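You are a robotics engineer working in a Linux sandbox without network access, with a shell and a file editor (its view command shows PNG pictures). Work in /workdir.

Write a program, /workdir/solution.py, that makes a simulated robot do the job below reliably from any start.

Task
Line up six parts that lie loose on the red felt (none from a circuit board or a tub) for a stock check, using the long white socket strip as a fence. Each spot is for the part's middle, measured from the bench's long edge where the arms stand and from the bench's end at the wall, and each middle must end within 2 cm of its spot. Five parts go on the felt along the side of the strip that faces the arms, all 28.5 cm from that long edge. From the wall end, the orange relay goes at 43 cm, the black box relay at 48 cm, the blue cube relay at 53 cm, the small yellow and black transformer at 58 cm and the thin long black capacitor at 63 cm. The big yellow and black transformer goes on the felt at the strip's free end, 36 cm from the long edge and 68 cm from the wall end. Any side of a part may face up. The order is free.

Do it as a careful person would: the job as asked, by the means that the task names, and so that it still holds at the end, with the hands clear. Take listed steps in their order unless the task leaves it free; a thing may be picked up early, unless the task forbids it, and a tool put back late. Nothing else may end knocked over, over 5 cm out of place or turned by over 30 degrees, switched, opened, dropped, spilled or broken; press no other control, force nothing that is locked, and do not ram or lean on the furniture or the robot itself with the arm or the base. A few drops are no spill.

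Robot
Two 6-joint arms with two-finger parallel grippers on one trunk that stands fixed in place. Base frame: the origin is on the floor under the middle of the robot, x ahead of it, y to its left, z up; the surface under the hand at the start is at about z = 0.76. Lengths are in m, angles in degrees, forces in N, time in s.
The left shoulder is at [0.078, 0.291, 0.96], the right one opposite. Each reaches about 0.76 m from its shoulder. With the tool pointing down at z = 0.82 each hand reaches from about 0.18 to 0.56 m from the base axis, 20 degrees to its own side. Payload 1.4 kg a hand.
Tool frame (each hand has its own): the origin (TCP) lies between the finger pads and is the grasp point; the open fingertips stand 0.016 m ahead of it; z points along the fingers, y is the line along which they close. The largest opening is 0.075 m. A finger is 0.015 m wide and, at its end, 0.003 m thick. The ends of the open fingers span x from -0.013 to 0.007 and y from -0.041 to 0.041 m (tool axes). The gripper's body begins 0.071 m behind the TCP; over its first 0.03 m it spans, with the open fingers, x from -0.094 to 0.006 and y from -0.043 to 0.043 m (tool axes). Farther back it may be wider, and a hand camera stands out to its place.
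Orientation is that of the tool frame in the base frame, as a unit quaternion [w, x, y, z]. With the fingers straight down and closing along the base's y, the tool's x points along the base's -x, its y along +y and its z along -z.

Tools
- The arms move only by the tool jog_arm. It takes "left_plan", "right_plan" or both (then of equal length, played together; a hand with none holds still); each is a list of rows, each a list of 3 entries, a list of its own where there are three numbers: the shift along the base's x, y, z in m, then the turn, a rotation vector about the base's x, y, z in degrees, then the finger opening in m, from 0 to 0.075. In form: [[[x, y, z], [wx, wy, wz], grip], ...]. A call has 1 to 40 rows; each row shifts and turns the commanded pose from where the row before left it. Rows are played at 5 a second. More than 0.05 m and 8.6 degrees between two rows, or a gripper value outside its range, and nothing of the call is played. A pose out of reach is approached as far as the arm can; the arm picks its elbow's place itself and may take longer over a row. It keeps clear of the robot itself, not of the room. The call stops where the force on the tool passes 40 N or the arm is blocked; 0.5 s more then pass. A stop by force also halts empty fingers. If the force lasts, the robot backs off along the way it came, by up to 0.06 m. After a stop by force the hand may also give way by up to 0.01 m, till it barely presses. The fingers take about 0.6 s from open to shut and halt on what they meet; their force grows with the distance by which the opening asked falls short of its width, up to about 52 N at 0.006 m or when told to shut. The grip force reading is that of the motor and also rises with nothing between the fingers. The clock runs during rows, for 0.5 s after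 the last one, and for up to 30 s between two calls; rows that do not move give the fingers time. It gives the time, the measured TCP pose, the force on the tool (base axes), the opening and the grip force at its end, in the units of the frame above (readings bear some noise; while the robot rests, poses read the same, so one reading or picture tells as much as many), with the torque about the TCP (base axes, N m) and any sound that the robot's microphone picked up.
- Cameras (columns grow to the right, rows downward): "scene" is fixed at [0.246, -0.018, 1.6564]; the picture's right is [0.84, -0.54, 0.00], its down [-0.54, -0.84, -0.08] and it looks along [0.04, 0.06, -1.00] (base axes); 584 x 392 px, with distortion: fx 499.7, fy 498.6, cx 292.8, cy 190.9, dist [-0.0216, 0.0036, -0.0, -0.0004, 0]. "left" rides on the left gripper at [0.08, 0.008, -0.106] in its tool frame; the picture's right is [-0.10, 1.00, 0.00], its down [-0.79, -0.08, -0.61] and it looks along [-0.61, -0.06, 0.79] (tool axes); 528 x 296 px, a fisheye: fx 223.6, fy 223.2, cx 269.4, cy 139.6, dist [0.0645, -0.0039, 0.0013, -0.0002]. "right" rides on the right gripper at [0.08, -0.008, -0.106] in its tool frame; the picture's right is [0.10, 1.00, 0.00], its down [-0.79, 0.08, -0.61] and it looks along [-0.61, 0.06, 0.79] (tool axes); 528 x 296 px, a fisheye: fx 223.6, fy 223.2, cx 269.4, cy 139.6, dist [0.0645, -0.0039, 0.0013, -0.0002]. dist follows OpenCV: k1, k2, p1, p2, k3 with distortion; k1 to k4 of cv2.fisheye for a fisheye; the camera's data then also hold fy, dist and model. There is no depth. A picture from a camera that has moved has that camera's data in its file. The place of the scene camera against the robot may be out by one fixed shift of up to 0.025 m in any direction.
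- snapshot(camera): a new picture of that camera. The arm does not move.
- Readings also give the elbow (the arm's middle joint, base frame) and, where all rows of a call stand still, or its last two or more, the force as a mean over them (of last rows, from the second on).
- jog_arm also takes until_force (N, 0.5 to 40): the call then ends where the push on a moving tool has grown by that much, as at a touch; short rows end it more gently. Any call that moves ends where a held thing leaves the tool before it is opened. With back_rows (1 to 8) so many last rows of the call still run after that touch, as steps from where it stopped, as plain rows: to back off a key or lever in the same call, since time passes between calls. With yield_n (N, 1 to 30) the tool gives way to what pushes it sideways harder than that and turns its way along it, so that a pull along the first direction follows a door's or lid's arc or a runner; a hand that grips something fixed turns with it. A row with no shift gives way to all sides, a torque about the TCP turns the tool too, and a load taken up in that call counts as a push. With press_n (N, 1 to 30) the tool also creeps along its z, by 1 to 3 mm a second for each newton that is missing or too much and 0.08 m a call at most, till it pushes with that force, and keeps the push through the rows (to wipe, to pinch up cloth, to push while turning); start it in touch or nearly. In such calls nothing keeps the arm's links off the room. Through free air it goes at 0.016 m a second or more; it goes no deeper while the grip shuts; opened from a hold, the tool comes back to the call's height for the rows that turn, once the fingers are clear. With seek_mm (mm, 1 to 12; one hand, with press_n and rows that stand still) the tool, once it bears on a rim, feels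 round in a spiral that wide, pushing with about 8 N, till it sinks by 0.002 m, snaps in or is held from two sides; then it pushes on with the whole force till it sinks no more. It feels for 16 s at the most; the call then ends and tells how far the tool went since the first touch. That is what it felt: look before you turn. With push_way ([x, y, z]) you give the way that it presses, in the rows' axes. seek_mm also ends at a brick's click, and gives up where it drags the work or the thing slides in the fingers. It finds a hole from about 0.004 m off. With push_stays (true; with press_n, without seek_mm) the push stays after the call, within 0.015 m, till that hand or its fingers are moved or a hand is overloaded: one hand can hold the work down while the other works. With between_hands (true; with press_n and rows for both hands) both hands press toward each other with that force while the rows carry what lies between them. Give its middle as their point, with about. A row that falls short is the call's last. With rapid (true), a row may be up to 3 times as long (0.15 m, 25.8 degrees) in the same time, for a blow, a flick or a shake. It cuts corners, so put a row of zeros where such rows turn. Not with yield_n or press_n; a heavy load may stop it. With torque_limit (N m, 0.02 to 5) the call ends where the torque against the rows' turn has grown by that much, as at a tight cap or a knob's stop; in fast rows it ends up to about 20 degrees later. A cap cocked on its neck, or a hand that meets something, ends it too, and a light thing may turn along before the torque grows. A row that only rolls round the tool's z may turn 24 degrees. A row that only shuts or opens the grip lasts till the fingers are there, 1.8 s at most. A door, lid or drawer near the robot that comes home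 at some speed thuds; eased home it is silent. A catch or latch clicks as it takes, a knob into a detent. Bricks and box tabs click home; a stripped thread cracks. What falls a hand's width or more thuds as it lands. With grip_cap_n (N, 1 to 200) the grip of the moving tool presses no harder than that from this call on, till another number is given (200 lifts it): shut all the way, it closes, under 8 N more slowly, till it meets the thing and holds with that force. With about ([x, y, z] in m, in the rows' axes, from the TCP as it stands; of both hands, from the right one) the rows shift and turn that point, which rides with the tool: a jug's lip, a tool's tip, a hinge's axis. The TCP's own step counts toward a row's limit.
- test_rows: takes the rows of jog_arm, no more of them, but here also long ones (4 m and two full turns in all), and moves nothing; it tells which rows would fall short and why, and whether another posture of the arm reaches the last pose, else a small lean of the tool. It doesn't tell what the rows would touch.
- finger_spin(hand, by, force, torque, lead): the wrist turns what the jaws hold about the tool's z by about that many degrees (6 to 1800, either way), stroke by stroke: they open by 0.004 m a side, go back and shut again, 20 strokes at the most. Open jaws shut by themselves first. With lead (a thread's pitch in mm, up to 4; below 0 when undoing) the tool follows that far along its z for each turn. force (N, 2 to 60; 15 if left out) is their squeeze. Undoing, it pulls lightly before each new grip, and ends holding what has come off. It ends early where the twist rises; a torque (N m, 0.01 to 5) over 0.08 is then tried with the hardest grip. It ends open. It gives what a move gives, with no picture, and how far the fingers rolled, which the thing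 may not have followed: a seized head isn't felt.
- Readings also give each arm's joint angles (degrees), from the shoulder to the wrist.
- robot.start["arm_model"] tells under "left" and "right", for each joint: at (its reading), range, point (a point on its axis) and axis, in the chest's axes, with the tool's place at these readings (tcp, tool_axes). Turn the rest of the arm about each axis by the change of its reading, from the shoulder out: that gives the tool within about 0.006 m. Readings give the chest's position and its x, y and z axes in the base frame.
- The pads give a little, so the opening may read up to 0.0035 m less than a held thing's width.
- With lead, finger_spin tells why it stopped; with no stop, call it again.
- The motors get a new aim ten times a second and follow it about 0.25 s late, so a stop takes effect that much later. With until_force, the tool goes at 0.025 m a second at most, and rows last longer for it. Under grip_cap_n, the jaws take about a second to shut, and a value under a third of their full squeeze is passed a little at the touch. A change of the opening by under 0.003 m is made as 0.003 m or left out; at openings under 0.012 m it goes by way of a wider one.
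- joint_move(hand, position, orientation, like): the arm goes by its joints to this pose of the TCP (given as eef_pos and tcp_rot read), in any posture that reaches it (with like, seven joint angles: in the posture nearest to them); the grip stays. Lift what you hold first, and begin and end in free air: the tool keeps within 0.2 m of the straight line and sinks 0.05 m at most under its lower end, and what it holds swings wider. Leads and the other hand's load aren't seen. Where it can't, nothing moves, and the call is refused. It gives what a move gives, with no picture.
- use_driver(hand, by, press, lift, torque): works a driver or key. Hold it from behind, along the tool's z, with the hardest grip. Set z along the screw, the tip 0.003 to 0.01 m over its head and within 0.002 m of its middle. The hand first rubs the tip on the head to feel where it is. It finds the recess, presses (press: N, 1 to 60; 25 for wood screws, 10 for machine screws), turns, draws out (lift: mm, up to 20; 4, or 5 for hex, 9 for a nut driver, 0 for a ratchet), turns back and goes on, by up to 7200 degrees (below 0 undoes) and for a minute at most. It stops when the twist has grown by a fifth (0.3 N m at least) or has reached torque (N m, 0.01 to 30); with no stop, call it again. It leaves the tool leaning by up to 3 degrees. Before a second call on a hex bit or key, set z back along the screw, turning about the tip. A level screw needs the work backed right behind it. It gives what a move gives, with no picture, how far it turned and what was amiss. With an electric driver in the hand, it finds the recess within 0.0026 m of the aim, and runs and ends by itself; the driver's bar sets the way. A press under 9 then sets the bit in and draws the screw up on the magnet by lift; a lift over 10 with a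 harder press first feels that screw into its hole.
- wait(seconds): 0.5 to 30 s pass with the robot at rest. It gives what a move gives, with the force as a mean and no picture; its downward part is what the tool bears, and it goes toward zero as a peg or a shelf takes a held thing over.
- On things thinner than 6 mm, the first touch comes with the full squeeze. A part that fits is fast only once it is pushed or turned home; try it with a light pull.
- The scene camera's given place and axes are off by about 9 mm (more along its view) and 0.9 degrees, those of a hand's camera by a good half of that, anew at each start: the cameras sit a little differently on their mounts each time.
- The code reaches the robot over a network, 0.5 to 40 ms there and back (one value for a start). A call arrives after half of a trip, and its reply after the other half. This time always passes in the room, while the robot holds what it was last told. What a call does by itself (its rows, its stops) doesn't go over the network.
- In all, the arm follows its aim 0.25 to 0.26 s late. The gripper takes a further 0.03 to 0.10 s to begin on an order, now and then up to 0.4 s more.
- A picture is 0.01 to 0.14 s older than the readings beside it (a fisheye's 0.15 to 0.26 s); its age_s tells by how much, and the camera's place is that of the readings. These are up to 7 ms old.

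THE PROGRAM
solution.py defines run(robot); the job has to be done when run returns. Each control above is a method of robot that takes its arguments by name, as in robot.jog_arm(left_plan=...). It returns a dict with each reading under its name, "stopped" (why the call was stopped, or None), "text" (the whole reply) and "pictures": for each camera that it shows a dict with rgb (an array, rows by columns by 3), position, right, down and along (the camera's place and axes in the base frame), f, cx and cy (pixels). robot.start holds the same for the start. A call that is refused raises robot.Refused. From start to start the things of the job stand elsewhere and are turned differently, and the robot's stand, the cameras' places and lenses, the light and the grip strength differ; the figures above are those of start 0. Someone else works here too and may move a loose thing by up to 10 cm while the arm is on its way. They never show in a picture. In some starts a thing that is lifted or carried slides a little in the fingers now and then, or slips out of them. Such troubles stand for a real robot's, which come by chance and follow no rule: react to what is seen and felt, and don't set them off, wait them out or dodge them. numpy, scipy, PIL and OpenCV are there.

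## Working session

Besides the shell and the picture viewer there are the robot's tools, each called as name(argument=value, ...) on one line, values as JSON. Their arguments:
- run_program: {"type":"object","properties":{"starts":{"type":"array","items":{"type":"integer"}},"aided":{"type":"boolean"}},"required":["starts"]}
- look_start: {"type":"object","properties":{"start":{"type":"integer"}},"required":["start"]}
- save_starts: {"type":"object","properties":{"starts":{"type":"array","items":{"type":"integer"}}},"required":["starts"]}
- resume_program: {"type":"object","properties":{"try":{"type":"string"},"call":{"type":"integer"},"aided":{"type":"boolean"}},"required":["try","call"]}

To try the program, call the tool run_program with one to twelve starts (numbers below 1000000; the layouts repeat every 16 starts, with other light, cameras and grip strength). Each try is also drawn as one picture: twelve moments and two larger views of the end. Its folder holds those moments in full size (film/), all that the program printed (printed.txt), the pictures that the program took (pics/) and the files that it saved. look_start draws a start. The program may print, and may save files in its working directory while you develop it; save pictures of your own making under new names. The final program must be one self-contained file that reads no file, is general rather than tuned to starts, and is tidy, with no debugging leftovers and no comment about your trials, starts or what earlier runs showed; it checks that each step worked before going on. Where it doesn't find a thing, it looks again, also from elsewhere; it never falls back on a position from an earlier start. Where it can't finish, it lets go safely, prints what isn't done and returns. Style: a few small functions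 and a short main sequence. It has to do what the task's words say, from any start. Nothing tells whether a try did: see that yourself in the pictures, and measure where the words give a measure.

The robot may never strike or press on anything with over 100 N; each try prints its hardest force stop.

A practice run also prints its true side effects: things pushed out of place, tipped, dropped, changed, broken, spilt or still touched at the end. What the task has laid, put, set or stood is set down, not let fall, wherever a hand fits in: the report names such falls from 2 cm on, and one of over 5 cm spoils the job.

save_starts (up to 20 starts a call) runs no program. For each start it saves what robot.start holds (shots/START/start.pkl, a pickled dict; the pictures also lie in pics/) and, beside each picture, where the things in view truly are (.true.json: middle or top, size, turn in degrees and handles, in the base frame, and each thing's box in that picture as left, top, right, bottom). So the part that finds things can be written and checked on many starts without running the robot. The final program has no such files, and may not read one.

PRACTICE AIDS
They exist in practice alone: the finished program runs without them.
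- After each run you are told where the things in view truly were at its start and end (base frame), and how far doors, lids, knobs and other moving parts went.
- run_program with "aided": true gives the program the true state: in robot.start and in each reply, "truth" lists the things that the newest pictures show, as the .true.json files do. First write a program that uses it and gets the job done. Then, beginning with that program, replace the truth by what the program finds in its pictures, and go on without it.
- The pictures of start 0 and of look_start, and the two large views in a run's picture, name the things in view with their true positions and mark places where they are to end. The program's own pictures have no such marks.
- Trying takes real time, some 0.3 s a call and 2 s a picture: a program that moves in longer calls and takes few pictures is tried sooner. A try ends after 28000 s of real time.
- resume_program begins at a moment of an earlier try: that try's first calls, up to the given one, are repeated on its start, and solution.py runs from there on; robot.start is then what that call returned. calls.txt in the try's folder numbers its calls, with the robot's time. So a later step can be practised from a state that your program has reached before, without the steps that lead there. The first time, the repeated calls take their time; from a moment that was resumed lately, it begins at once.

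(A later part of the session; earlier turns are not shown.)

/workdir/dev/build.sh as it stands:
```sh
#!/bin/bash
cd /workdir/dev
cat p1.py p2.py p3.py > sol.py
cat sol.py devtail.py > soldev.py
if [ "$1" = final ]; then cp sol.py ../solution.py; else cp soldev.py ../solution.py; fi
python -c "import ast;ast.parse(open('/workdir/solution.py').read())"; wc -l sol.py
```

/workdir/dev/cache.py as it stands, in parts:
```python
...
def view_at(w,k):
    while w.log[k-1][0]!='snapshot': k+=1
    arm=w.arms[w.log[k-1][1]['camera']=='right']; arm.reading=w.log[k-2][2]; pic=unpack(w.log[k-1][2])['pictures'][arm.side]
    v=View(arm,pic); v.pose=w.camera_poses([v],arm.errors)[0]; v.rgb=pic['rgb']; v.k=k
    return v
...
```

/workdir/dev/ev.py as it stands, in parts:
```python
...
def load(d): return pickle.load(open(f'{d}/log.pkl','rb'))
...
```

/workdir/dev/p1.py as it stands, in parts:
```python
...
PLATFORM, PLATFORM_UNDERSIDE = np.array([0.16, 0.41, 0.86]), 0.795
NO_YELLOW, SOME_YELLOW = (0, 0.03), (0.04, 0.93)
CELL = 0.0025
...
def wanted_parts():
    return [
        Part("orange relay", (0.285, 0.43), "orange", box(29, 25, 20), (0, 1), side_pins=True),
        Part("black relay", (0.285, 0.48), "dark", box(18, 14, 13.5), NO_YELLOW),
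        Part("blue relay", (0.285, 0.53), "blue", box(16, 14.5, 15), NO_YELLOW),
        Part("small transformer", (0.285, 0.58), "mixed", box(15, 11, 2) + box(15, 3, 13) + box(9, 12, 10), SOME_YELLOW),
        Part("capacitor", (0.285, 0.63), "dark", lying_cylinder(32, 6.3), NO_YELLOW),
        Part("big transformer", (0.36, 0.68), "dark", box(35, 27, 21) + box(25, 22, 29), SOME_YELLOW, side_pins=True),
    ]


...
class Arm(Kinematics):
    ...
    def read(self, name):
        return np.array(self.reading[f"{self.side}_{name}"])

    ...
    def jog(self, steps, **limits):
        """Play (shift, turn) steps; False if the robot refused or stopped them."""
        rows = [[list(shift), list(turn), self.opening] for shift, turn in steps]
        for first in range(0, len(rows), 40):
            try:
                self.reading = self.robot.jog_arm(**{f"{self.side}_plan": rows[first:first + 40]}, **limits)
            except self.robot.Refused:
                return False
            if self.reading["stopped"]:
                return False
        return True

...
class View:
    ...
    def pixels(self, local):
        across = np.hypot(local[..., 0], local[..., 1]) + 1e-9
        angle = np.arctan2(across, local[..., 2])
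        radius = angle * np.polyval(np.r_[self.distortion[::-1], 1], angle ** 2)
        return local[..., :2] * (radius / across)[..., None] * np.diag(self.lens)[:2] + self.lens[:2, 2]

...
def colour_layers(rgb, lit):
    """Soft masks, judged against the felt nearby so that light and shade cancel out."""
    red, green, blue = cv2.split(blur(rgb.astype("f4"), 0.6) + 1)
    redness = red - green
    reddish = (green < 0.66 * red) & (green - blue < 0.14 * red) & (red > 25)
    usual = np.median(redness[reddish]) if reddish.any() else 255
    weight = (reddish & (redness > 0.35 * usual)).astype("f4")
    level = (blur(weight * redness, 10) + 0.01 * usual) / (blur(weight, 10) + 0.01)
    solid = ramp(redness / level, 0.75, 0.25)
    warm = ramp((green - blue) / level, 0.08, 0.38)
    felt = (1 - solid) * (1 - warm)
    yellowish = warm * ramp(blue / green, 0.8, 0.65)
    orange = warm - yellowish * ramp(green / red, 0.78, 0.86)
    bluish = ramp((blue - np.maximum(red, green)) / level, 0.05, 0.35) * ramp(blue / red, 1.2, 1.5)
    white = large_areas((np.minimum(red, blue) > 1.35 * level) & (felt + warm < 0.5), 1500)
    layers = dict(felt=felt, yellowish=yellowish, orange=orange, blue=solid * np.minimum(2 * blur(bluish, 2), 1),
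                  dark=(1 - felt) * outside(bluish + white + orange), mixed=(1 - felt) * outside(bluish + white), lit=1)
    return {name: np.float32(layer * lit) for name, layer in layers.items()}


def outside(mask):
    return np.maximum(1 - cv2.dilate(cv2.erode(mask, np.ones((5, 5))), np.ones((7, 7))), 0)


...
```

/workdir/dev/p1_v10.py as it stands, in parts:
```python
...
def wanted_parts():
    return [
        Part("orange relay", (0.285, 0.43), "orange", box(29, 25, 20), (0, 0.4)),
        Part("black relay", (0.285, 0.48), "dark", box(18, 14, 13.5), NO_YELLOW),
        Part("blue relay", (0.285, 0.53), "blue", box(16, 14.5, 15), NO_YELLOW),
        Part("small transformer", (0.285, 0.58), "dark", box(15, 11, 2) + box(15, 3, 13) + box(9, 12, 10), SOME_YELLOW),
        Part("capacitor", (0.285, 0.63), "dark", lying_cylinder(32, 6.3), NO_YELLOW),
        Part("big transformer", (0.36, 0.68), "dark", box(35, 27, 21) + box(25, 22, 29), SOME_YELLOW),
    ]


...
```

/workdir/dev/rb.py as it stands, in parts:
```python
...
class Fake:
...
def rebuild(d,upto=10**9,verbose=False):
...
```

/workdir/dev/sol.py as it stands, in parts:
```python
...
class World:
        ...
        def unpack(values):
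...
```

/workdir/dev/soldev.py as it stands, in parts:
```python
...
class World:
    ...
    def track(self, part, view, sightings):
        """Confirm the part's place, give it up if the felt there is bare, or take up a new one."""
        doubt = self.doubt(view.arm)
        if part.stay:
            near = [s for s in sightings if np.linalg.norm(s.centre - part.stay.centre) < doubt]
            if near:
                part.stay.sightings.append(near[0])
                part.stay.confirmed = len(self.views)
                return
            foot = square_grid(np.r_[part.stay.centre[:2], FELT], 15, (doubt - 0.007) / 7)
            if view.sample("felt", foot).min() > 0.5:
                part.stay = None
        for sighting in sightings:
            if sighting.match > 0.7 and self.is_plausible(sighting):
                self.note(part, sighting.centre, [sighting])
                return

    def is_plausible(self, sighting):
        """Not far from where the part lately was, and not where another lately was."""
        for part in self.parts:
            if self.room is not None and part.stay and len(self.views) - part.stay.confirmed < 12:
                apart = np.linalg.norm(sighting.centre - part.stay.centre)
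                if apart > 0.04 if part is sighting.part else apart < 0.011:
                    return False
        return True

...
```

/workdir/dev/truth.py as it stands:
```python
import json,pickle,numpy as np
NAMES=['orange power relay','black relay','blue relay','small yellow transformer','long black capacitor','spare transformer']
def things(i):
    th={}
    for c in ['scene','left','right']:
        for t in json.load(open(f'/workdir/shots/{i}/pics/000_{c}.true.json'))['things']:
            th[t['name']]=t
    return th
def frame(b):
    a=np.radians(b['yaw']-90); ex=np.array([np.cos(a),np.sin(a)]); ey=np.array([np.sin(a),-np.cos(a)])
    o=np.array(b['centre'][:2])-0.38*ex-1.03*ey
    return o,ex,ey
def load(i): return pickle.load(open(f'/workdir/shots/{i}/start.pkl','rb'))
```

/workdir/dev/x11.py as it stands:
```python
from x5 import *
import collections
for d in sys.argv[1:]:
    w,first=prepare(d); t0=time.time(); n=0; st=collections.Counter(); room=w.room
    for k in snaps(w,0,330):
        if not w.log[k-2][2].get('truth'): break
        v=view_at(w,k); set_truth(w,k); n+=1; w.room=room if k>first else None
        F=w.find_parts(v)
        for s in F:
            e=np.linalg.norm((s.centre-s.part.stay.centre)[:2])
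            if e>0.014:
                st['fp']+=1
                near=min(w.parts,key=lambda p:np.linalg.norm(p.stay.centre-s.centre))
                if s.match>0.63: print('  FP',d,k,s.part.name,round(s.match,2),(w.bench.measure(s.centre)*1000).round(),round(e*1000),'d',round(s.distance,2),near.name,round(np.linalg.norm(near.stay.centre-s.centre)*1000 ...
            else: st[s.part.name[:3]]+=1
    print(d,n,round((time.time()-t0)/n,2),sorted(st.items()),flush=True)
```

View /workdir/dev/t.png

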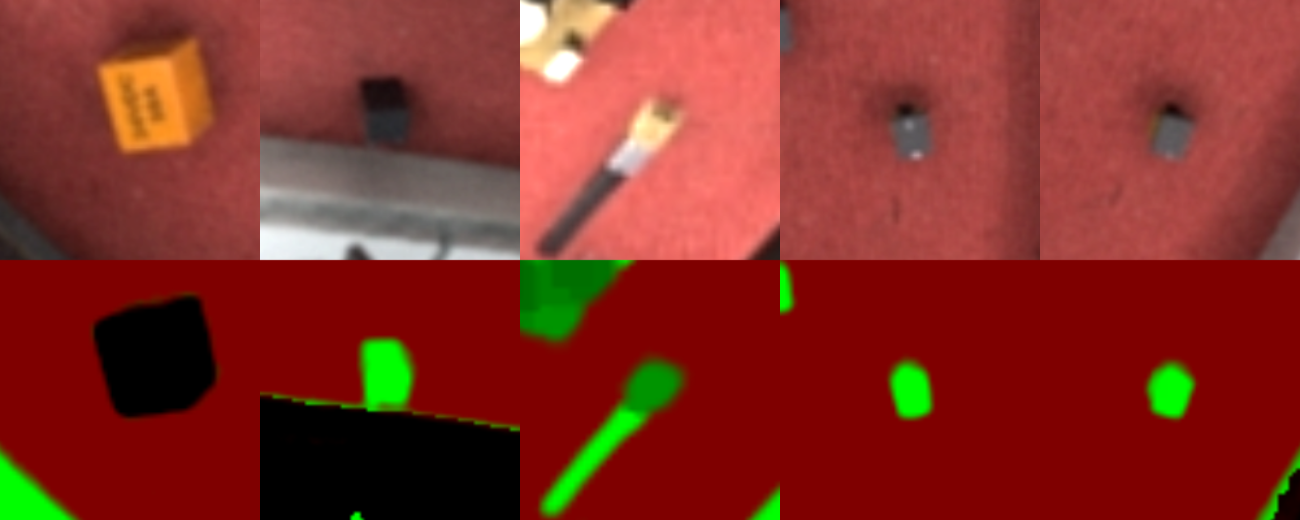

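```bash
cd /workdir/dev; python - <<'E'
def rep(a,b):
    global s
    assert s.count(a)==1,a
    s=s.replace(a,b)
s=open('p1.py').read()
rep('''dark=(1 - felt) * outside(bluish + white + orange), mixed=(1 - felt) * outside(bluish + white), lit=1)''','''dark=(1 - felt) * outside(bluish + white, 5) * outside(orange, 9), lit=1)''')
rep('''def outside(mask):
    return np.maximum(1 - cv2.dilate(cv2.erode(mask, np.ones((5, 5))), np.ones((7, 7))), 0)
''','''def outside(mask, width):
    """Clear of those areas of a soft mask that are at least so many pixels wide."""
    return np.maximum(1 - cv2.dilate(cv2.erode(mask, np.ones((width, width))), np.ones((width + 2, width + 2))), 0)
''')
rep('(0.285, 0.58), "mixed"','(0.285, 0.58), "dark"')
rep('(0, 0.03), (0.04, 0.93)','(0, 0.03), (0.04, 0.88)')
open('p1.py','w').write(s)
s=open('p2.py').read()
rep('''            if sighting.match > 0.7 and self.is_plausible(sighting):''','''            if sighting.match > 0.7 and (self.room is None or self.is_plausible(sighting)):''')
rep('''        """Not far from where the part lately was, and not where another lately was."""
        for part in self.parts:
            if self.room is not None and part.stay and''','''        """Seen from near, not far from where the part lately was, and not where another lately was."""
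        for part in self.parts:
            if part.stay and''')
rep('''                    return False
        return True
''','''                    return False
        return sighting.distance < 0.43
''')
open('p2.py','w').write(s)
E
./build.sh; export OMP_NUM_THREADS=1
(python x11.py 009_start33 009_start38 009_start40 014_start2014  &
python x11.py 009_start47 010_start42 010_start1011 014_start1007; wait) | grep -v "orange relay [0-9]*$"; cat soldev.py droptail.py > ../solution.py
```

```text
966 sol.py
009_start47 37 1.43 [('big', 12), ('bla', 26), ('blu', 18), ('cap', 23), ('fp', 4), ('ora', 13), ('sma', 26)]
009_start33 36 1.51 [('big', 21), ('bla', 25), ('blu', 14), ('cap', 25), ('fp', 4), ('ora', 15), ('sma', 27)]
  FP 010_start42 99 small transformer 0.63 [272. 932.] 429 d 0.47 big transformer 261
010_start42 37 1.38 [('big', 23), ('bla', 20), ('blu', 23), ('cap', 23), ('fp', 6), ('ora', 16), ('sma', 23)]
009_start38 34 1.52 [('big', 18), ('bla', 23), ('blu', 24), ('cap', 23), ('fp', 2), ('ora', 15), ('sma', 24)]
009_start40 40 1.25 [('big', 20), ('bla', 15), ('blu', 18), ('cap', 20), ('fp', 3), ('ora', 14), ('sma', 22)]
  FP 010_start1011 298 small transformer 0.65 [272. 938.] 249 d 0.46 small transformer 249
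010_start1011 55 1.32 [('big', 39), ('bla', 31), ('blu', 22), ('cap', 31), ('fp', 6), ('ora', 34), ('sma', 45)]
  FP 014_start2014 155 small transformer 0.64 [274. 939.] 369 d 0.49 big transformer 261
  FP 014_start2014 271 black relay 0.74 [290. 563.] 75 d 0.22 small transformer 8
  FP 014_start2014 284 black relay 0.72 [289. 568.] 79 d 0.21 small transformer 4
  FP 014_start2014 295 black relay 0.79 [289. 564.] 76 d 0.24 small transformer 7
014_start2014 56 1.78 [('big', 32), ('bla', 38), ('blu', 17), ('cap', 37), ('fp', 7), ('ora', 33), ('sma', 39)]
  FP 014_start1007 134 black relay 0.69 [245. 524.] 56 d 0.3 small transformer 11
  FP 014_start1007 179 black relay 0.67 [245. 524.] 98 d 0.31 small transformer 11
  FP 014_start1007 223 black relay 0.7 [245. 524.] 99 d 0.29 small transformer 11
014_start1007 65 1.69 [('big', 30), ('bla', 36), ('blu', 16), ('cap', 37), ('fp', 16), ('ora', 19), ('sma', 42)]
```

run_program(starts=[1007,2003,1002,2008,1013,2021], aided=true)

```text
start 1007: the program ran to its end; ended at 1042 s after 393 calls; force stops 0; side effects: none; picture: runs/015_start1007/film.png
truly, at the start (base frame, m): orange power relay middle [0.234, 0.236, 0.77], turned 53.0 degrees; repair bench middle [0.52, -0.39, 0.745], turned 90.0 degrees; blue relay middle [0.185, 0.131, 0.767], turned -117.0 degrees; small yellow transformer middle [0.32, 0.096, 0.767], turned 14.0 degrees; black relay middle [0.34, 0.16, 0.767], turned 90.0 degrees; long black capacitor middle [0.3, 0.02, 0.766], turned -180.0 degrees; spare transformer middle [0.356, -0.11, 0.775], turned 166.0 degrees; blue box capacitor middle [0.337, -0.168, 0.77], turned 90.0 degrees; yellow box capacitor middle [0.298, -0.18, 0.77], turned 90.0 degrees; blue disc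 varistor middle [0.273, -0.184, 0.77], turned 90.0 degrees; brown can capacitor middle [0.28, -0.212, 0.77], turned 90.0 degrees; yellow taped choke middle [0.304, -0.21, 0.77], turned 90.0 degrees; green power supply board middle [0.32, -0.22, 0.769], turned 90.0 degrees; bench mains switch middle [0.5, 0.301, 0.797], turned to -12.0 degrees (shut -12.0, open 12.0); soldering iron plug middle [0.508, 0.04, 0.804], turned 90.0 degrees; solder wire reel middle [0.498, -0.237, 0.774], turned 70.0 degrees
truly, at the end (base frame, m): orange power relay middle [0.427, 0.208, 0.77], turned 90.0 degrees; repair bench middle [0.52, -0.39, 0.745], turned 90.0 degrees; blue relay middle [0.424, 0.109, 0.768], turned -1.0 degrees; small yellow transformer middle [0.425, 0.055, 0.766], turned 79.0 degrees; black relay middle [0.427, 0.158, 0.769], turned 74.0 degrees; long black capacitor middle [0.423, 0.003, 0.766], turned -90.0 degrees; spare transformer middle [0.498, -0.047, 0.775], turned -180.0 degrees; brown can capacitor middle [0.28, -0.212, 0.77], turned 90.0 degrees; yellow taped choke middle [0.304, -0.21, 0.77], turned 90.0 degrees; green power supply board middle [0.32, -0.22, 0.769], turned 90.0 degrees; blue disc varistor middle [0.273, -0.184, 0.77], turned 90.0 degrees; yellow box capacitor middle [0.298, -0.18, 0.77], turned 90.0 degrees; cross screwdriver middle [0.18, -0.4, 0.775], turned 90.0 degrees; blue box capacitor middle [0.337, -0.168, 0.77], turned 90.0 degrees; black flux brush middle [0.419, -0.378, 0.764], turned 93.0 degrees; bench mains switch middle [0.5, 0.301, 0.797], turned to -12.0 degrees (shut -12.0, open 12.0)
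truly, parts that move: bench mains switch turns from -12 (shut) to 12 (open) degrees: -12 at the start, -12 to -12 on the way, -12 at the end; multimeter dial turns from 0 (shut) to 180 (open) degrees: 0 at the start, 0 to 0 on the way, 0 at the end; brass wool slides from 0 (shut) to 14 (open) mm: -0 at the start, -0 to -0 on the way, -0 at the end; bottom right parts cabinet drawer slides from 0 (shut) to 125 (open) mm: 0 at the start, 0 to 0 on the way, 0 at the end; third right parts cabinet drawer slides from 0 (shut) to 125 (open) mm: 0 at the start, 0 to 0 on the way, 0 at the end; second right parts cabinet drawer slides from 0 (shut) to 125 (open) mm: 0 at the start, 0 to 0 on the way, 0 at the end; tweezers leg turns from 0 (shut) to 5 (open) degrees: -0 at the start, -0 to -0 on the way, -0 at the end
calls 393 views 62 transfers 14 stops 0 robot 1042s real 1111s

start 2003: the program ran to its end; ended at 802 s after 301 calls; force stops 0; side effects: none; picture: runs/015_start2003/film.png
truly, at the start (base frame, m): orange power relay middle [0.32, 0.106, 0.77], turned -95.0 degrees; repair bench middle [0.57, -0.44, 0.745], turned 90.0 degrees; blue relay middle [0.245, 0.018, 0.767], turned 96.0 degrees; small yellow transformer middle [0.429, 0.079, 0.767], turned 163.0 degrees; black relay middle [0.39, 0.11, 0.767], turned 90.0 degrees; long black capacitor middle [0.35, -0.03, 0.766], turned -180.0 degrees; spare transformer middle [0.394, -0.117, 0.775], turned -5.0 degrees; yellow box capacitor middle [0.348, -0.23, 0.77], turned 90.0 degrees; blue disc varistor middle [0.323, -0.234, 0.77], turned 90.0 degrees; blue box capacitor middle [0.387, -0.218, 0.77], turned 90.0 degrees; brown can capacitor middle [0.33, -0.262, 0.77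], turned 90.0 degrees; yellow taped choke middle [0.354, -0.26, 0.77], turned 90.0 degrees; green power supply board middle [0.37, -0.27, 0.769], turned 90.0 degrees; soldering iron plug middle [0.558, -0.01, 0.804], turned 90.0 degrees; bench mains switch middle [0.55, 0.251, 0.797], turned to -12.0 degrees (shut -12.0, open 12.0); solder wire reel middle [0.548, -0.287, 0.774], turned 70.0 degrees
truly, at the end (base frame, m): orange power relay middle [0.468, 0.156, 0.77], turned -90.0 degrees; repair bench middle [0.57, -0.44, 0.745], turned 90.0 degrees; blue relay middle [0.473, 0.056, 0.767], turned 0.0 degrees; small yellow transformer middle [0.474, 0.008, 0.766], turned 89.0 degrees; black relay middle [0.475, 0.103, 0.767], turned 71.0 degrees; long black capacitor middle [0.473, -0.043, 0.766], turned 91.0 degrees; spare transformer middle [0.538, -0.088, 0.776], turned 7.0 degrees; brown can capacitor middle [0.33, -0.262, 0.77], turned 90.0 degrees; yellow taped choke middle [0.354, -0.26, 0.77], turned 90.0 degrees; yellow box capacitor middle [0.348, -0.23, 0.77], turned 90.0 degrees; green power supply board middle [0.37, -0.27, 0.769], turned 90.0 degrees; blue box capacitor middle [0.387, -0.218, 0.77], turned 90.0 degrees; cross screwdriver middle [0.23, -0.45, 0.775], turned 90.0 degrees; black flux brush middle [0.469, -0.428, 0.764], turned 93.0 degrees; bench mains switch middle [0.55, 0.251, 0.797], turned to -12.0 degrees (shut -12.0, open 12.0); solder wire reel middle [0.548, -0.287, 0.774], turned 70.0 degrees
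truly, parts that move: bench mains switch turns from -12 (shut) to 12 (open) degrees: -12 at the start, -12 to -12 on the way, -12 at the end; bottom right parts cabinet drawer slides from 0 (shut) to 125 (open) mm: 0 at the start, 0 to 0 on the way, 0 at the end; multimeter dial turns from 0 (shut) to 180 (open) degrees: 0 at the start, 0 to 0 on the way, 0 at the end; brass wool slides from 0 (shut) to 14 (open) mm: -0 at the start, -0 to -0 on the way, -0 at the end; third right parts cabinet drawer slides from 0 (shut) to 125 (open) mm: 0 at the start, 0 to 0 on the way, 0 at the end; second right parts cabinet drawer slides from 0 (shut) to 125 (open) mm: 0 at the start, 0 to 0 on the way, 0 at the end; top right parts cabinet drawer slides from 0 (shut) to 125 (open) mm: 0 at the start, 0 to 0 on the way, 0 at the end; bottom third parts cabinet drawer slides from 0 (shut) to 125 (open) mm: 0 at the start, 0 to 0 on the way, 0 at the end
calls 301 views 47 transfers 10 stops 0 robot 802s real 882s

start 1002: the program ran to its end; ended at 964 s after 358 calls; force stops 0; side effects: none; picture: runs/015_start1002/film.png
truly, at the start (base frame, m): orange power relay middle [0.269, 0.2, 0.77], turned 144.0 degrees; repair bench middle [0.57, -0.39, 0.745], turned 90.0 degrees; blue relay middle [0.249, 0.05, 0.767], turned 8.0 degrees; small yellow transformer middle [0.374, 0.127, 0.767], turned 88.0 degrees; black relay middle [0.39, 0.16, 0.767], turned 90.0 degrees; long black capacitor middle [0.35, 0.02, 0.766], turned -180.0 degrees; spare transformer middle [0.454, -0.037, 0.775], turned -5.0 degrees; blue disc varistor middle [0.323, -0.184, 0.77], turned 90.0 degrees; yellow box capacitor middle [0.348, -0.18, 0.77], turned 90.0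 degrees; blue box capacitor middle [0.387, -0.168, 0.77], turned 90.0 degrees; brown can capacitor middle [0.33, -0.212, 0.77], turned 90.0 degrees; yellow taped choke middle [0.354, -0.21, 0.77], turned 90.0 degrees; green power supply board middle [0.37, -0.22, 0.769], turned 90.0 degrees; bench mains switch middle [0.55, 0.301, 0.797], turned to -12.0 degrees (shut -12.0, open 12.0); soldering iron plug middle [0.558, 0.04, 0.804], turned 90.0 degrees; solder wire reel middle [0.548, -0.237, 0.774], turned 70.0 degrees
truly, at the end (base frame, m): orange power relay middle [0.477, 0.206, 0.77], turned 88.0 degrees; repair bench middle [0.57, -0.39, 0.745], turned 90.0 degrees; blue relay middle [0.482, 0.107, 0.767], turned 1.0 degrees; small yellow transformer middle [0.477, 0.055, 0.768], turned -116.0 degrees; black relay middle [0.476, 0.156, 0.767], turned 0.0 degrees; long black capacitor middle [0.475, 0.009, 0.766], turned 90.0 degrees; spare transformer middle [0.548, -0.05, 0.775], turned -14.0 degrees; brown can capacitor middle [0.33, -0.212, 0.77], turned 90.0 degrees; yellow taped choke middle [0.354, -0.21, 0.77], turned 90.0 degrees; cross screwdriver middle [0.23, -0.4, 0.775], turned 90.0 degrees; blue disc varistor middle [0.323, -0.184, 0.77], turned 90.0 degrees; green power supply board middle [0.37, -0.22, 0.769], turned 90.0 degrees; yellow box capacitor middle [0.348, -0.18, 0.77], turned 90.0 degrees; blue box capacitor middle [0.387, -0.168, 0.77], turned 90.0 degrees; black flux brush middle [0.47, -0.378, 0.764], turned 93.0 degrees; bench mains switch middle [0.55, 0.301, 0.797], turned to -12.0 degrees (shut -12.0, open 12.0)
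truly, parts that move: bench mains switch turns from -12 (shut) to 12 (open) degrees: -12 at the start, -12 to -12 on the way, -12 at the end; bottom right parts cabinet drawer slides from 0 (shut) to 125 (open) mm: 0 at the start, 0 to 0 on the way, 0 at the end; third right parts cabinet drawer slides from 0 (shut) to 125 (open) mm: 0 at the start, 0 to 0 on the way, 0 at the end; multimeter dial turns from 0 (shut) to 180 (open) degrees: 0 at the start, 0 to 0 on the way, 0 at the end; brass wool slides from 0 (shut) to 14 (open) mm: -0 at the start, -0 to -0 on the way, -0 at the end; second right parts cabinet drawer slides from 0 (shut) to 125 (open) mm: 0 at the start, 0 to 0 on the way, 0 at the end; top right parts cabinet drawer slides from 0 (shut) to 125 (open) mm: 0 at the start, 0 to 0 on the way, 0 at the end
calls 358 views 60 transfers 12 stops 1 robot 964s real 1038s

start 2008: the program ran to its end; ended at 110 s after 43 calls; force stops 0; side effects: none; picture: runs/015_start2008/film.png
truly, at the start (base frame, m): orange power relay middle [0.203, 0.203, 0.77], turned 146.0 degrees; repair bench middle [0.785, 0.092, 0.745], turned 135.0 degrees; blue relay middle [0.267, 0.206, 0.767], turned 65.0 degrees; small yellow transformer middle [0.35, 0.269, 0.767], turned 61.0 degrees; black relay middle [0.269, 0.354, 0.767], turned 135.0 degrees; long black capacitor middle [0.339, 0.226, 0.766], turned -135.0 degrees; spare transformer middle [0.491, 0.264, 0.775], turned -87.0 degrees; soldering iron plug middle [0.472, 0.387, 0.804], turned 135.0 degrees; blue disc varistor middle [0.465, 0.063, 0.77], turned 135.0 degrees; yellow box capacitor middle [0.479, 0.083, 0.77], turned 135.0 degrees; brown can capacitor middle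 [0.489, 0.048, 0.77], turned 135.0 degrees; yellow taped choke middle [0.505, 0.066, 0.77], turned 135.0 degrees; blue box capacitor middle [0.499, 0.119, 0.77], turned 135.0 degrees; green power supply board middle [0.523, 0.071, 0.769], turned 135.0 degrees; bench mains switch middle [0.282, 0.566, 0.797], turned to -12.0 degrees (shut -12.0, open 12.0); cross screwdriver middle [0.552, -0.156, 0.775], turned 135.0 degrees
truly, at the end (base frame, m): orange power relay middle [0.203, 0.203, 0.77], turned 146.0 degrees; repair bench middle [0.785, 0.092, 0.745], turned 135.0 degrees; blue relay middle [0.267, 0.206, 0.767], turned 65.0 degrees; small yellow transformer middle [0.35, 0.269, 0.767], turned 61.0 degrees; black relay middle [0.269, 0.354, 0.767], turned 135.0 degrees; long black capacitor middle [0.339, 0.226, 0.766], turned -135.0 degrees; spare transformer middle [0.491, 0.264, 0.775], turned -87.0 degrees; blue disc varistor middle [0.465, 0.063, 0.77], turned 135.0 degrees; yellow box capacitor middle [0.479, 0.083, 0.77], turned 135.0 degrees; blue box capacitor middle [0.499, 0.119, 0.77], turned 135.0 degrees; brown can capacitor middle [0.489, 0.048, 0.77], turned 135.0 degrees; soldering iron plug middle [0.472, 0.387, 0.804], turned 135.0 degrees; yellow taped choke middle [0.505, 0.066, 0.77], turned 135.0 degrees; green power supply board middle [0.523, 0.071, 0.769], turned 135.0 degrees; cross screwdriver middle [0.552, -0.156, 0.775], turned 135.0 degrees; bench mains switch middle [0.282, 0.566, 0.797], turned to -12.0 degrees (shut -12.0, open 12.0)
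truly, parts that move: bench mains switch turns from -12 (shut) to 12 (open) degrees: -12 at the start, -12 to -12 on the way, -12 at the end
Not done: the orange relay was not seen on its spot.
Not done: the black relay was not seen on its spot.
Not done: the blue relay was not seen on its spot.
Not done: the small transformer was not seen on its spot.
Not done: the capacitor was not seen on its spot.
Not done: the big transformer was not seen on its spot.
calls 43 views 12 transfers 0 stops 0 robot 110s real 113s

start 1013: the program ran to its end; ended at 1009 s after 374 calls; force stops 0; side effects: none; picture: runs/015_start1013/film.png
truly, at the start (base frame, m): orange power relay middle [0.341, 0.112, 0.77], turned -13.0 degrees; repair bench middle [0.57, -0.44, 0.745], turned 90.0 degrees; blue relay middle [0.255, -0.014, 0.767], turned 109.0 degrees; small yellow transformer middle [0.414, 0.028, 0.767], turned -27.0 degrees; black relay middle [0.39, 0.11, 0.767], turned 90.0 degrees; long black capacitor middle [0.35, -0.03, 0.766], turned -180.0 degrees; spare transformer middle [0.543, -0.116, 0.775], turned -3.0 degrees; yellow box capacitor middle [0.348, -0.23, 0.77], turned 90.0 degrees; blue box capacitor middle [0.387, -0.218, 0.77], turned 90.0 degrees; brown can capacitor middle [0.33, -0.262, 0.77], turned 90.0 degrees; yellow taped choke middle [0.354, -0.26, 0.77], turned 90.0 degrees; green power supply board middle [0.37, -0.27, 0.769], turned 90.0 degrees; soldering iron plug middle [0.558, -0.01, 0.804], turned 90.0 degrees; bench mains switch middle [0.55, 0.251, 0.797], turned to -12.0 degrees (shut -12.0, open 12.0); solder wire reel middle [0.548, -0.287, 0.774], turned 70.0 degrees; black flux brush middle [0.469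, -0.428, 0.764], turned 93.0 degrees
truly, at the end (base frame, m): orange power relay middle [0.473, 0.159, 0.77], turned 90.0 degrees; repair bench middle [0.57, -0.44, 0.745], turned 90.0 degrees; blue relay middle [0.475, 0.057, 0.767], turned 90.0 degrees; small yellow transformer middle [0.478, 0.009, 0.767], turned -89.0 degrees; black relay middle [0.473, 0.109, 0.767], turned -133.0 degrees; long black capacitor middle [0.463, -0.043, 0.777], turned -127.0 degrees; spare transformer middle [0.548, -0.088, 0.775], turned 0.0 degrees; brown can capacitor middle [0.33, -0.262, 0.77], turned 90.0 degrees; blue disc varistor middle [0.323, -0.234, 0.77], turned 90.0 degrees; yellow taped choke middle [0.354, -0.26, 0.77], turned 90.0 degrees; yellow box capacitor middle [0.348, -0.23, 0.77], turned 90.0 degrees; green power supply board middle [0.37, -0.27, 0.769], turned 90.0 degrees; blue box capacitor middle [0.387, -0.218, 0.77], turned 90.0 degrees; cross screwdriver middle [0.23, -0.45, 0.775], turned 90.0 degrees; black flux brush middle [0.469, -0.428, 0.764], turned 93.0 degrees; bench mains switch middle [0.55, 0.251, 0.797], turned to -12.0 degrees (shut -12.0, open 12.0)
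truly, parts that move: bench mains switch turns from -12 (shut) to 12 (open) degrees: -12 at the start, -12 to -12 on the way, -12 at the end; bottom right parts cabinet drawer slides from 0 (shut) to 125 (open) mm: 0 at the start, 0 to 0 on the way, 0 at the end; third right parts cabinet drawer slides from 0 (shut) to 125 (open) mm: 0 at the start, 0 to 0 on the way, 0 at the end; second right parts cabinet drawer slides from 0 (shut) to 125 (open) mm: 0 at the start, 0 to 0 on the way, 0 at the end; brass wool slides from 0 (shut) to 14 (open) mm: -0 at the start, -0 to -0 on the way, -0 at the end
calls 374 views 63 transfers 12 stops 0 robot 1009s real 1061s

start 2021: the program ran to its end; ended at 950 s after 347 calls; force stops 0; side effects: none; picture: runs/015_start2021/film.png
truly, at the start (base frame, m): orange power relay middle [0.341, 0.112, 0.77], turned -13.0 degrees; repair bench middle [0.57, -0.44, 0.745], turned 90.0 degrees; blue relay middle [0.255, -0.014, 0.767], turned 109.0 degrees; small yellow transformer middle [0.414, 0.028, 0.767], turned -27.0 degrees; black relay middle [0.39, 0.11, 0.767], turned 90.0 degrees; long black capacitor middle [0.35, -0.03, 0.766], turned -180.0 degrees; spare transformer middle [0.543, -0.116, 0.775], turned -3.0 degrees; blue box capacitor middle [0.387, -0.218, 0.77], turned 90.0 degrees; yellow box capacitor middle [0.348, -0.23, 0.77], turned 90.0 degrees; blue disc varistor middle [0.323, -0.234, 0.77], turned 90.0 degrees; yellow taped choke middle [0.354, -0.26, 0.77], turned 90.0 degrees; brown can capacitor middle [0.33, -0.262, 0.77], turned 90.0 degrees; green power supply board middle [0.37, -0.27, 0.769], turned 90.0 degrees; bench mains switch middle [0.55, 0.251, 0.797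], turned to -12.0 degrees (shut -12.0, open 12.0); soldering iron plug middle [0.558, -0.01, 0.804], turned 90.0 degrees; solder wire reel middle [0.548, -0.287, 0.774], turned 70.0 degrees
truly, at the end (base frame, m): orange power relay middle [0.477, 0.159, 0.77], turned 89.0 degrees; repair bench middle [0.57, -0.44, 0.745], turned 90.0 degrees; blue relay middle [0.471, 0.058, 0.767], turned 179.0 degrees; small yellow transformer middle [0.461, 0.013, 0.768], turned 175.0 degrees; black relay middle [0.468, 0.111, 0.767], turned 104.0 degrees; long black capacitor middle [0.476, -0.042, 0.766], turned -106.0 degrees; spare transformer middle [0.546, -0.092, 0.775], turned -180.0 degrees; brown can capacitor middle [0.33, -0.262, 0.77], turned 90.0 degrees; blue disc varistor middle [0.323, -0.234, 0.77], turned 90.0 degrees; yellow taped choke middle [0.354, -0.26, 0.77], turned 90.0 degrees; yellow box capacitor middle [0.348, -0.23, 0.77], turned 90.0 degrees; green power supply board middle [0.37, -0.27, 0.769], turned 90.0 degrees; blue box capacitor middle [0.387, -0.218, 0.77], turned 90.0 degrees; cross screwdriver middle [0.23, -0.45, 0.775], turned 90.0 degrees; black flux brush middle [0.469, -0.428, 0.764], turned 93.0 degrees; bench mains switch middle [0.55, 0.251, 0.797], turned to -12.0 degrees (shut -12.0, open 12.0)
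truly, parts that move: bench mains switch turns from -12 (shut) to 12 (open) degrees: -12 at the start, -12 to -12 on the way, -12 at the end; bottom right parts cabinet drawer slides from 0 (shut) to 125 (open) mm: 0 at the start, 0 to 0 on the way, 0 at the end; third right parts cabinet drawer slides from 0 (shut) to 125 (open) mm: 0 at the start, 0 to 0 on the way, 0 at the end; second right parts cabinet drawer slides from 0 (shut) to 125 (open) mm: 0 at the start, 0 to 0 on the way, 0 at the end; brass wool slides from 0 (shut) to 14 (open) mm: -0 at the start, -0 to -0 on the way, -0 at the end; multimeter dial turns from 0 (shut) to 180 (open) degrees: 0 at the start, 0 to 0 on the way, 0 at the end
calls 347 views 50 transfers 12 stops 0 robot 950s real 996s
```

```bash
cd /workdir/dev; cut -c1-200 ../runs/015_start2008/events.txt | grep -v "move " ; cat > x16.py <<'E'
from rb import *
import sys
d=sys.argv[1]
w=rebuild(d,int(sys.argv[2]) if len(sys.argv)>2 else 10**9); I=[]
for v,rgb in list(zip(w.views,w.raw))[:12]:
    im=rgb[...,::-1].copy()
    for r,p in zip(v.outline,v.outline_planes):
        x,y=v.pixels(r); cv2.circle(im,(int(x),int(y)),1,(0,255,0) if p.any() else (255,0,0),-1)
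    I.append(im)
I+=[I[0]*0]*(-len(I)%3)
cv2.imwrite('t.png',np.vstack([np.hstack(I[k:k+3]) for k in range(0,len(I),3)]))
E
OMP_NUM_THREADS=1 python x16.py 015_start2008
```

```text
[  0 t   0.0] get_bearings 
[  6 t  11.0]   * add #0 left  lost:orange relay,black relay,blue relay,small transformer,capacitor,big transformer
[  9 t  16.6]   * add #1 left small0.95[358, 270]y160NEW big t0.88[499, 258]y90NEW lost:orange relay,black relay,blue relay,capacitor
[ 12 t  22.6]   * add #2 left black0.78[274, 356]y50NEW capac0.85[339, 227]y135NEW big t0.86[490, 260]y90 lost:orange relay,blue relay
[ 16 t  32.5]   * add #3 right  lost:orange relay,blue relay
[ 19 t  38.3]   * add #4 right  lost:orange relay,blue relay
[ 22 t  44.7]   * add #5 right  lost:orange relay,blue relay
[ 22 t  44.7]   * find_bench None
[ 26 t  57.8]   * add #6 left orang0.94[192, 210]y150NEW blue 0.85[259, 213]y65NEW capac0.84[334, 233]y130 lost:
[ 29 t  65.7]   * add #7 left small0.93[346, 267]y135 big t0.85[483, 256]y90 lost:
[ 32 t  73.6]   * add #8 left black0.83[265, 351]y40 lost:
[ 36 t  87.0]   * add #9 right  lost:
[ 39 t  94.3]   * add #10 right  lost:
[ 42 t 102.1]   * add #11 right  lost:
[ 42 t 102.1]   * find_bench None
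[ 42 t 102.1] -> get_bearings None
[ 43 t 110.3] errors left [-0.   0.3  0.1  1.2 -2.   1.4  0.   0.   3.2 -0.  -0.   0.2  0.8 -4.8 -0.9 -0.2  0.2]
[ 43 t 110.3] errors right [ 0.   0.  -0.   0.   0.  -0.  -0.   0.  -0.   0.   0.  -0.1  0.4 -1.7  7.6 -0.  -0. ]
```

View /workdir/dev/t.png

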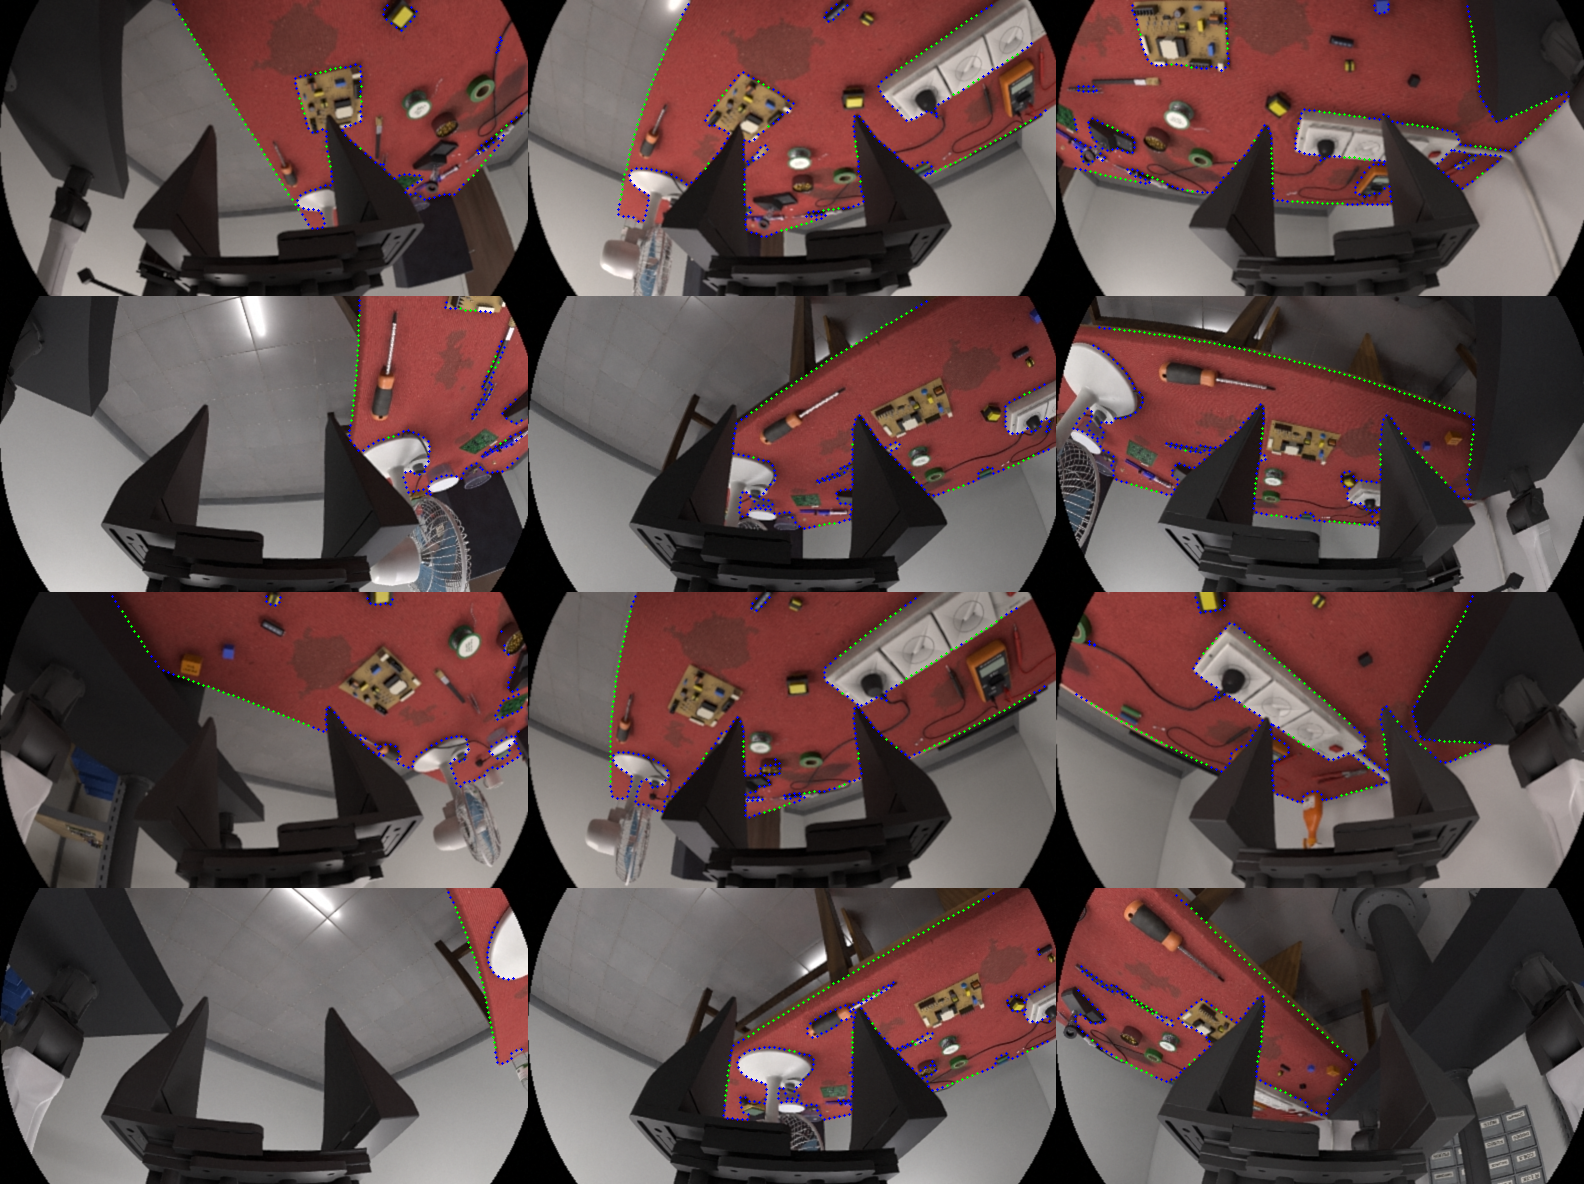

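```bash
cd /workdir/dev; cat > x17.py <<'E'
from cache import *
start,log=pickle.load(open('/workdir/runs/015_start2008/log.pkl','rb'))
rob=Fake(unpack(start)); w=World([Arm(rob,'left'),Arm(rob,'right')],wanted_parts()); w.log=log
I=[]
for k in (12,32):
    v=view_at(w,k); x0,y0=(370,60) if k==12 else (310,90)
    im=cv2.resize(np.clip(v.rgb[y0:y0+130,x0:x0+150,::-1]*1.6,0,255).astype('u1'),None,fx=5,fy=5,interpolation=cv2.INTER_CUBIC)
    f=cv2.cvtColor(cv2.resize((v.layers['felt'][y0:y0+130,x0:x0+150]*255).astype('u1'),None,fx=5,fy=5),cv2.COLOR_GRAY2BGR)
    for r,p in zip(v.outline,v.outline_planes):
        x,y=(v.pixels(r)-(x0,y0)+.5)*5
        cv2.circle(im,(int(x),int(y)),3,(0,255,0) if p.any() else (255,0,0),-1)
    I.append(np.vstack([im,f]))
cv2.imwrite('t.png',np.hstack(I))
E
OMP_NUM_THREADS=1 python x17.py
```

```text
(no output)
```

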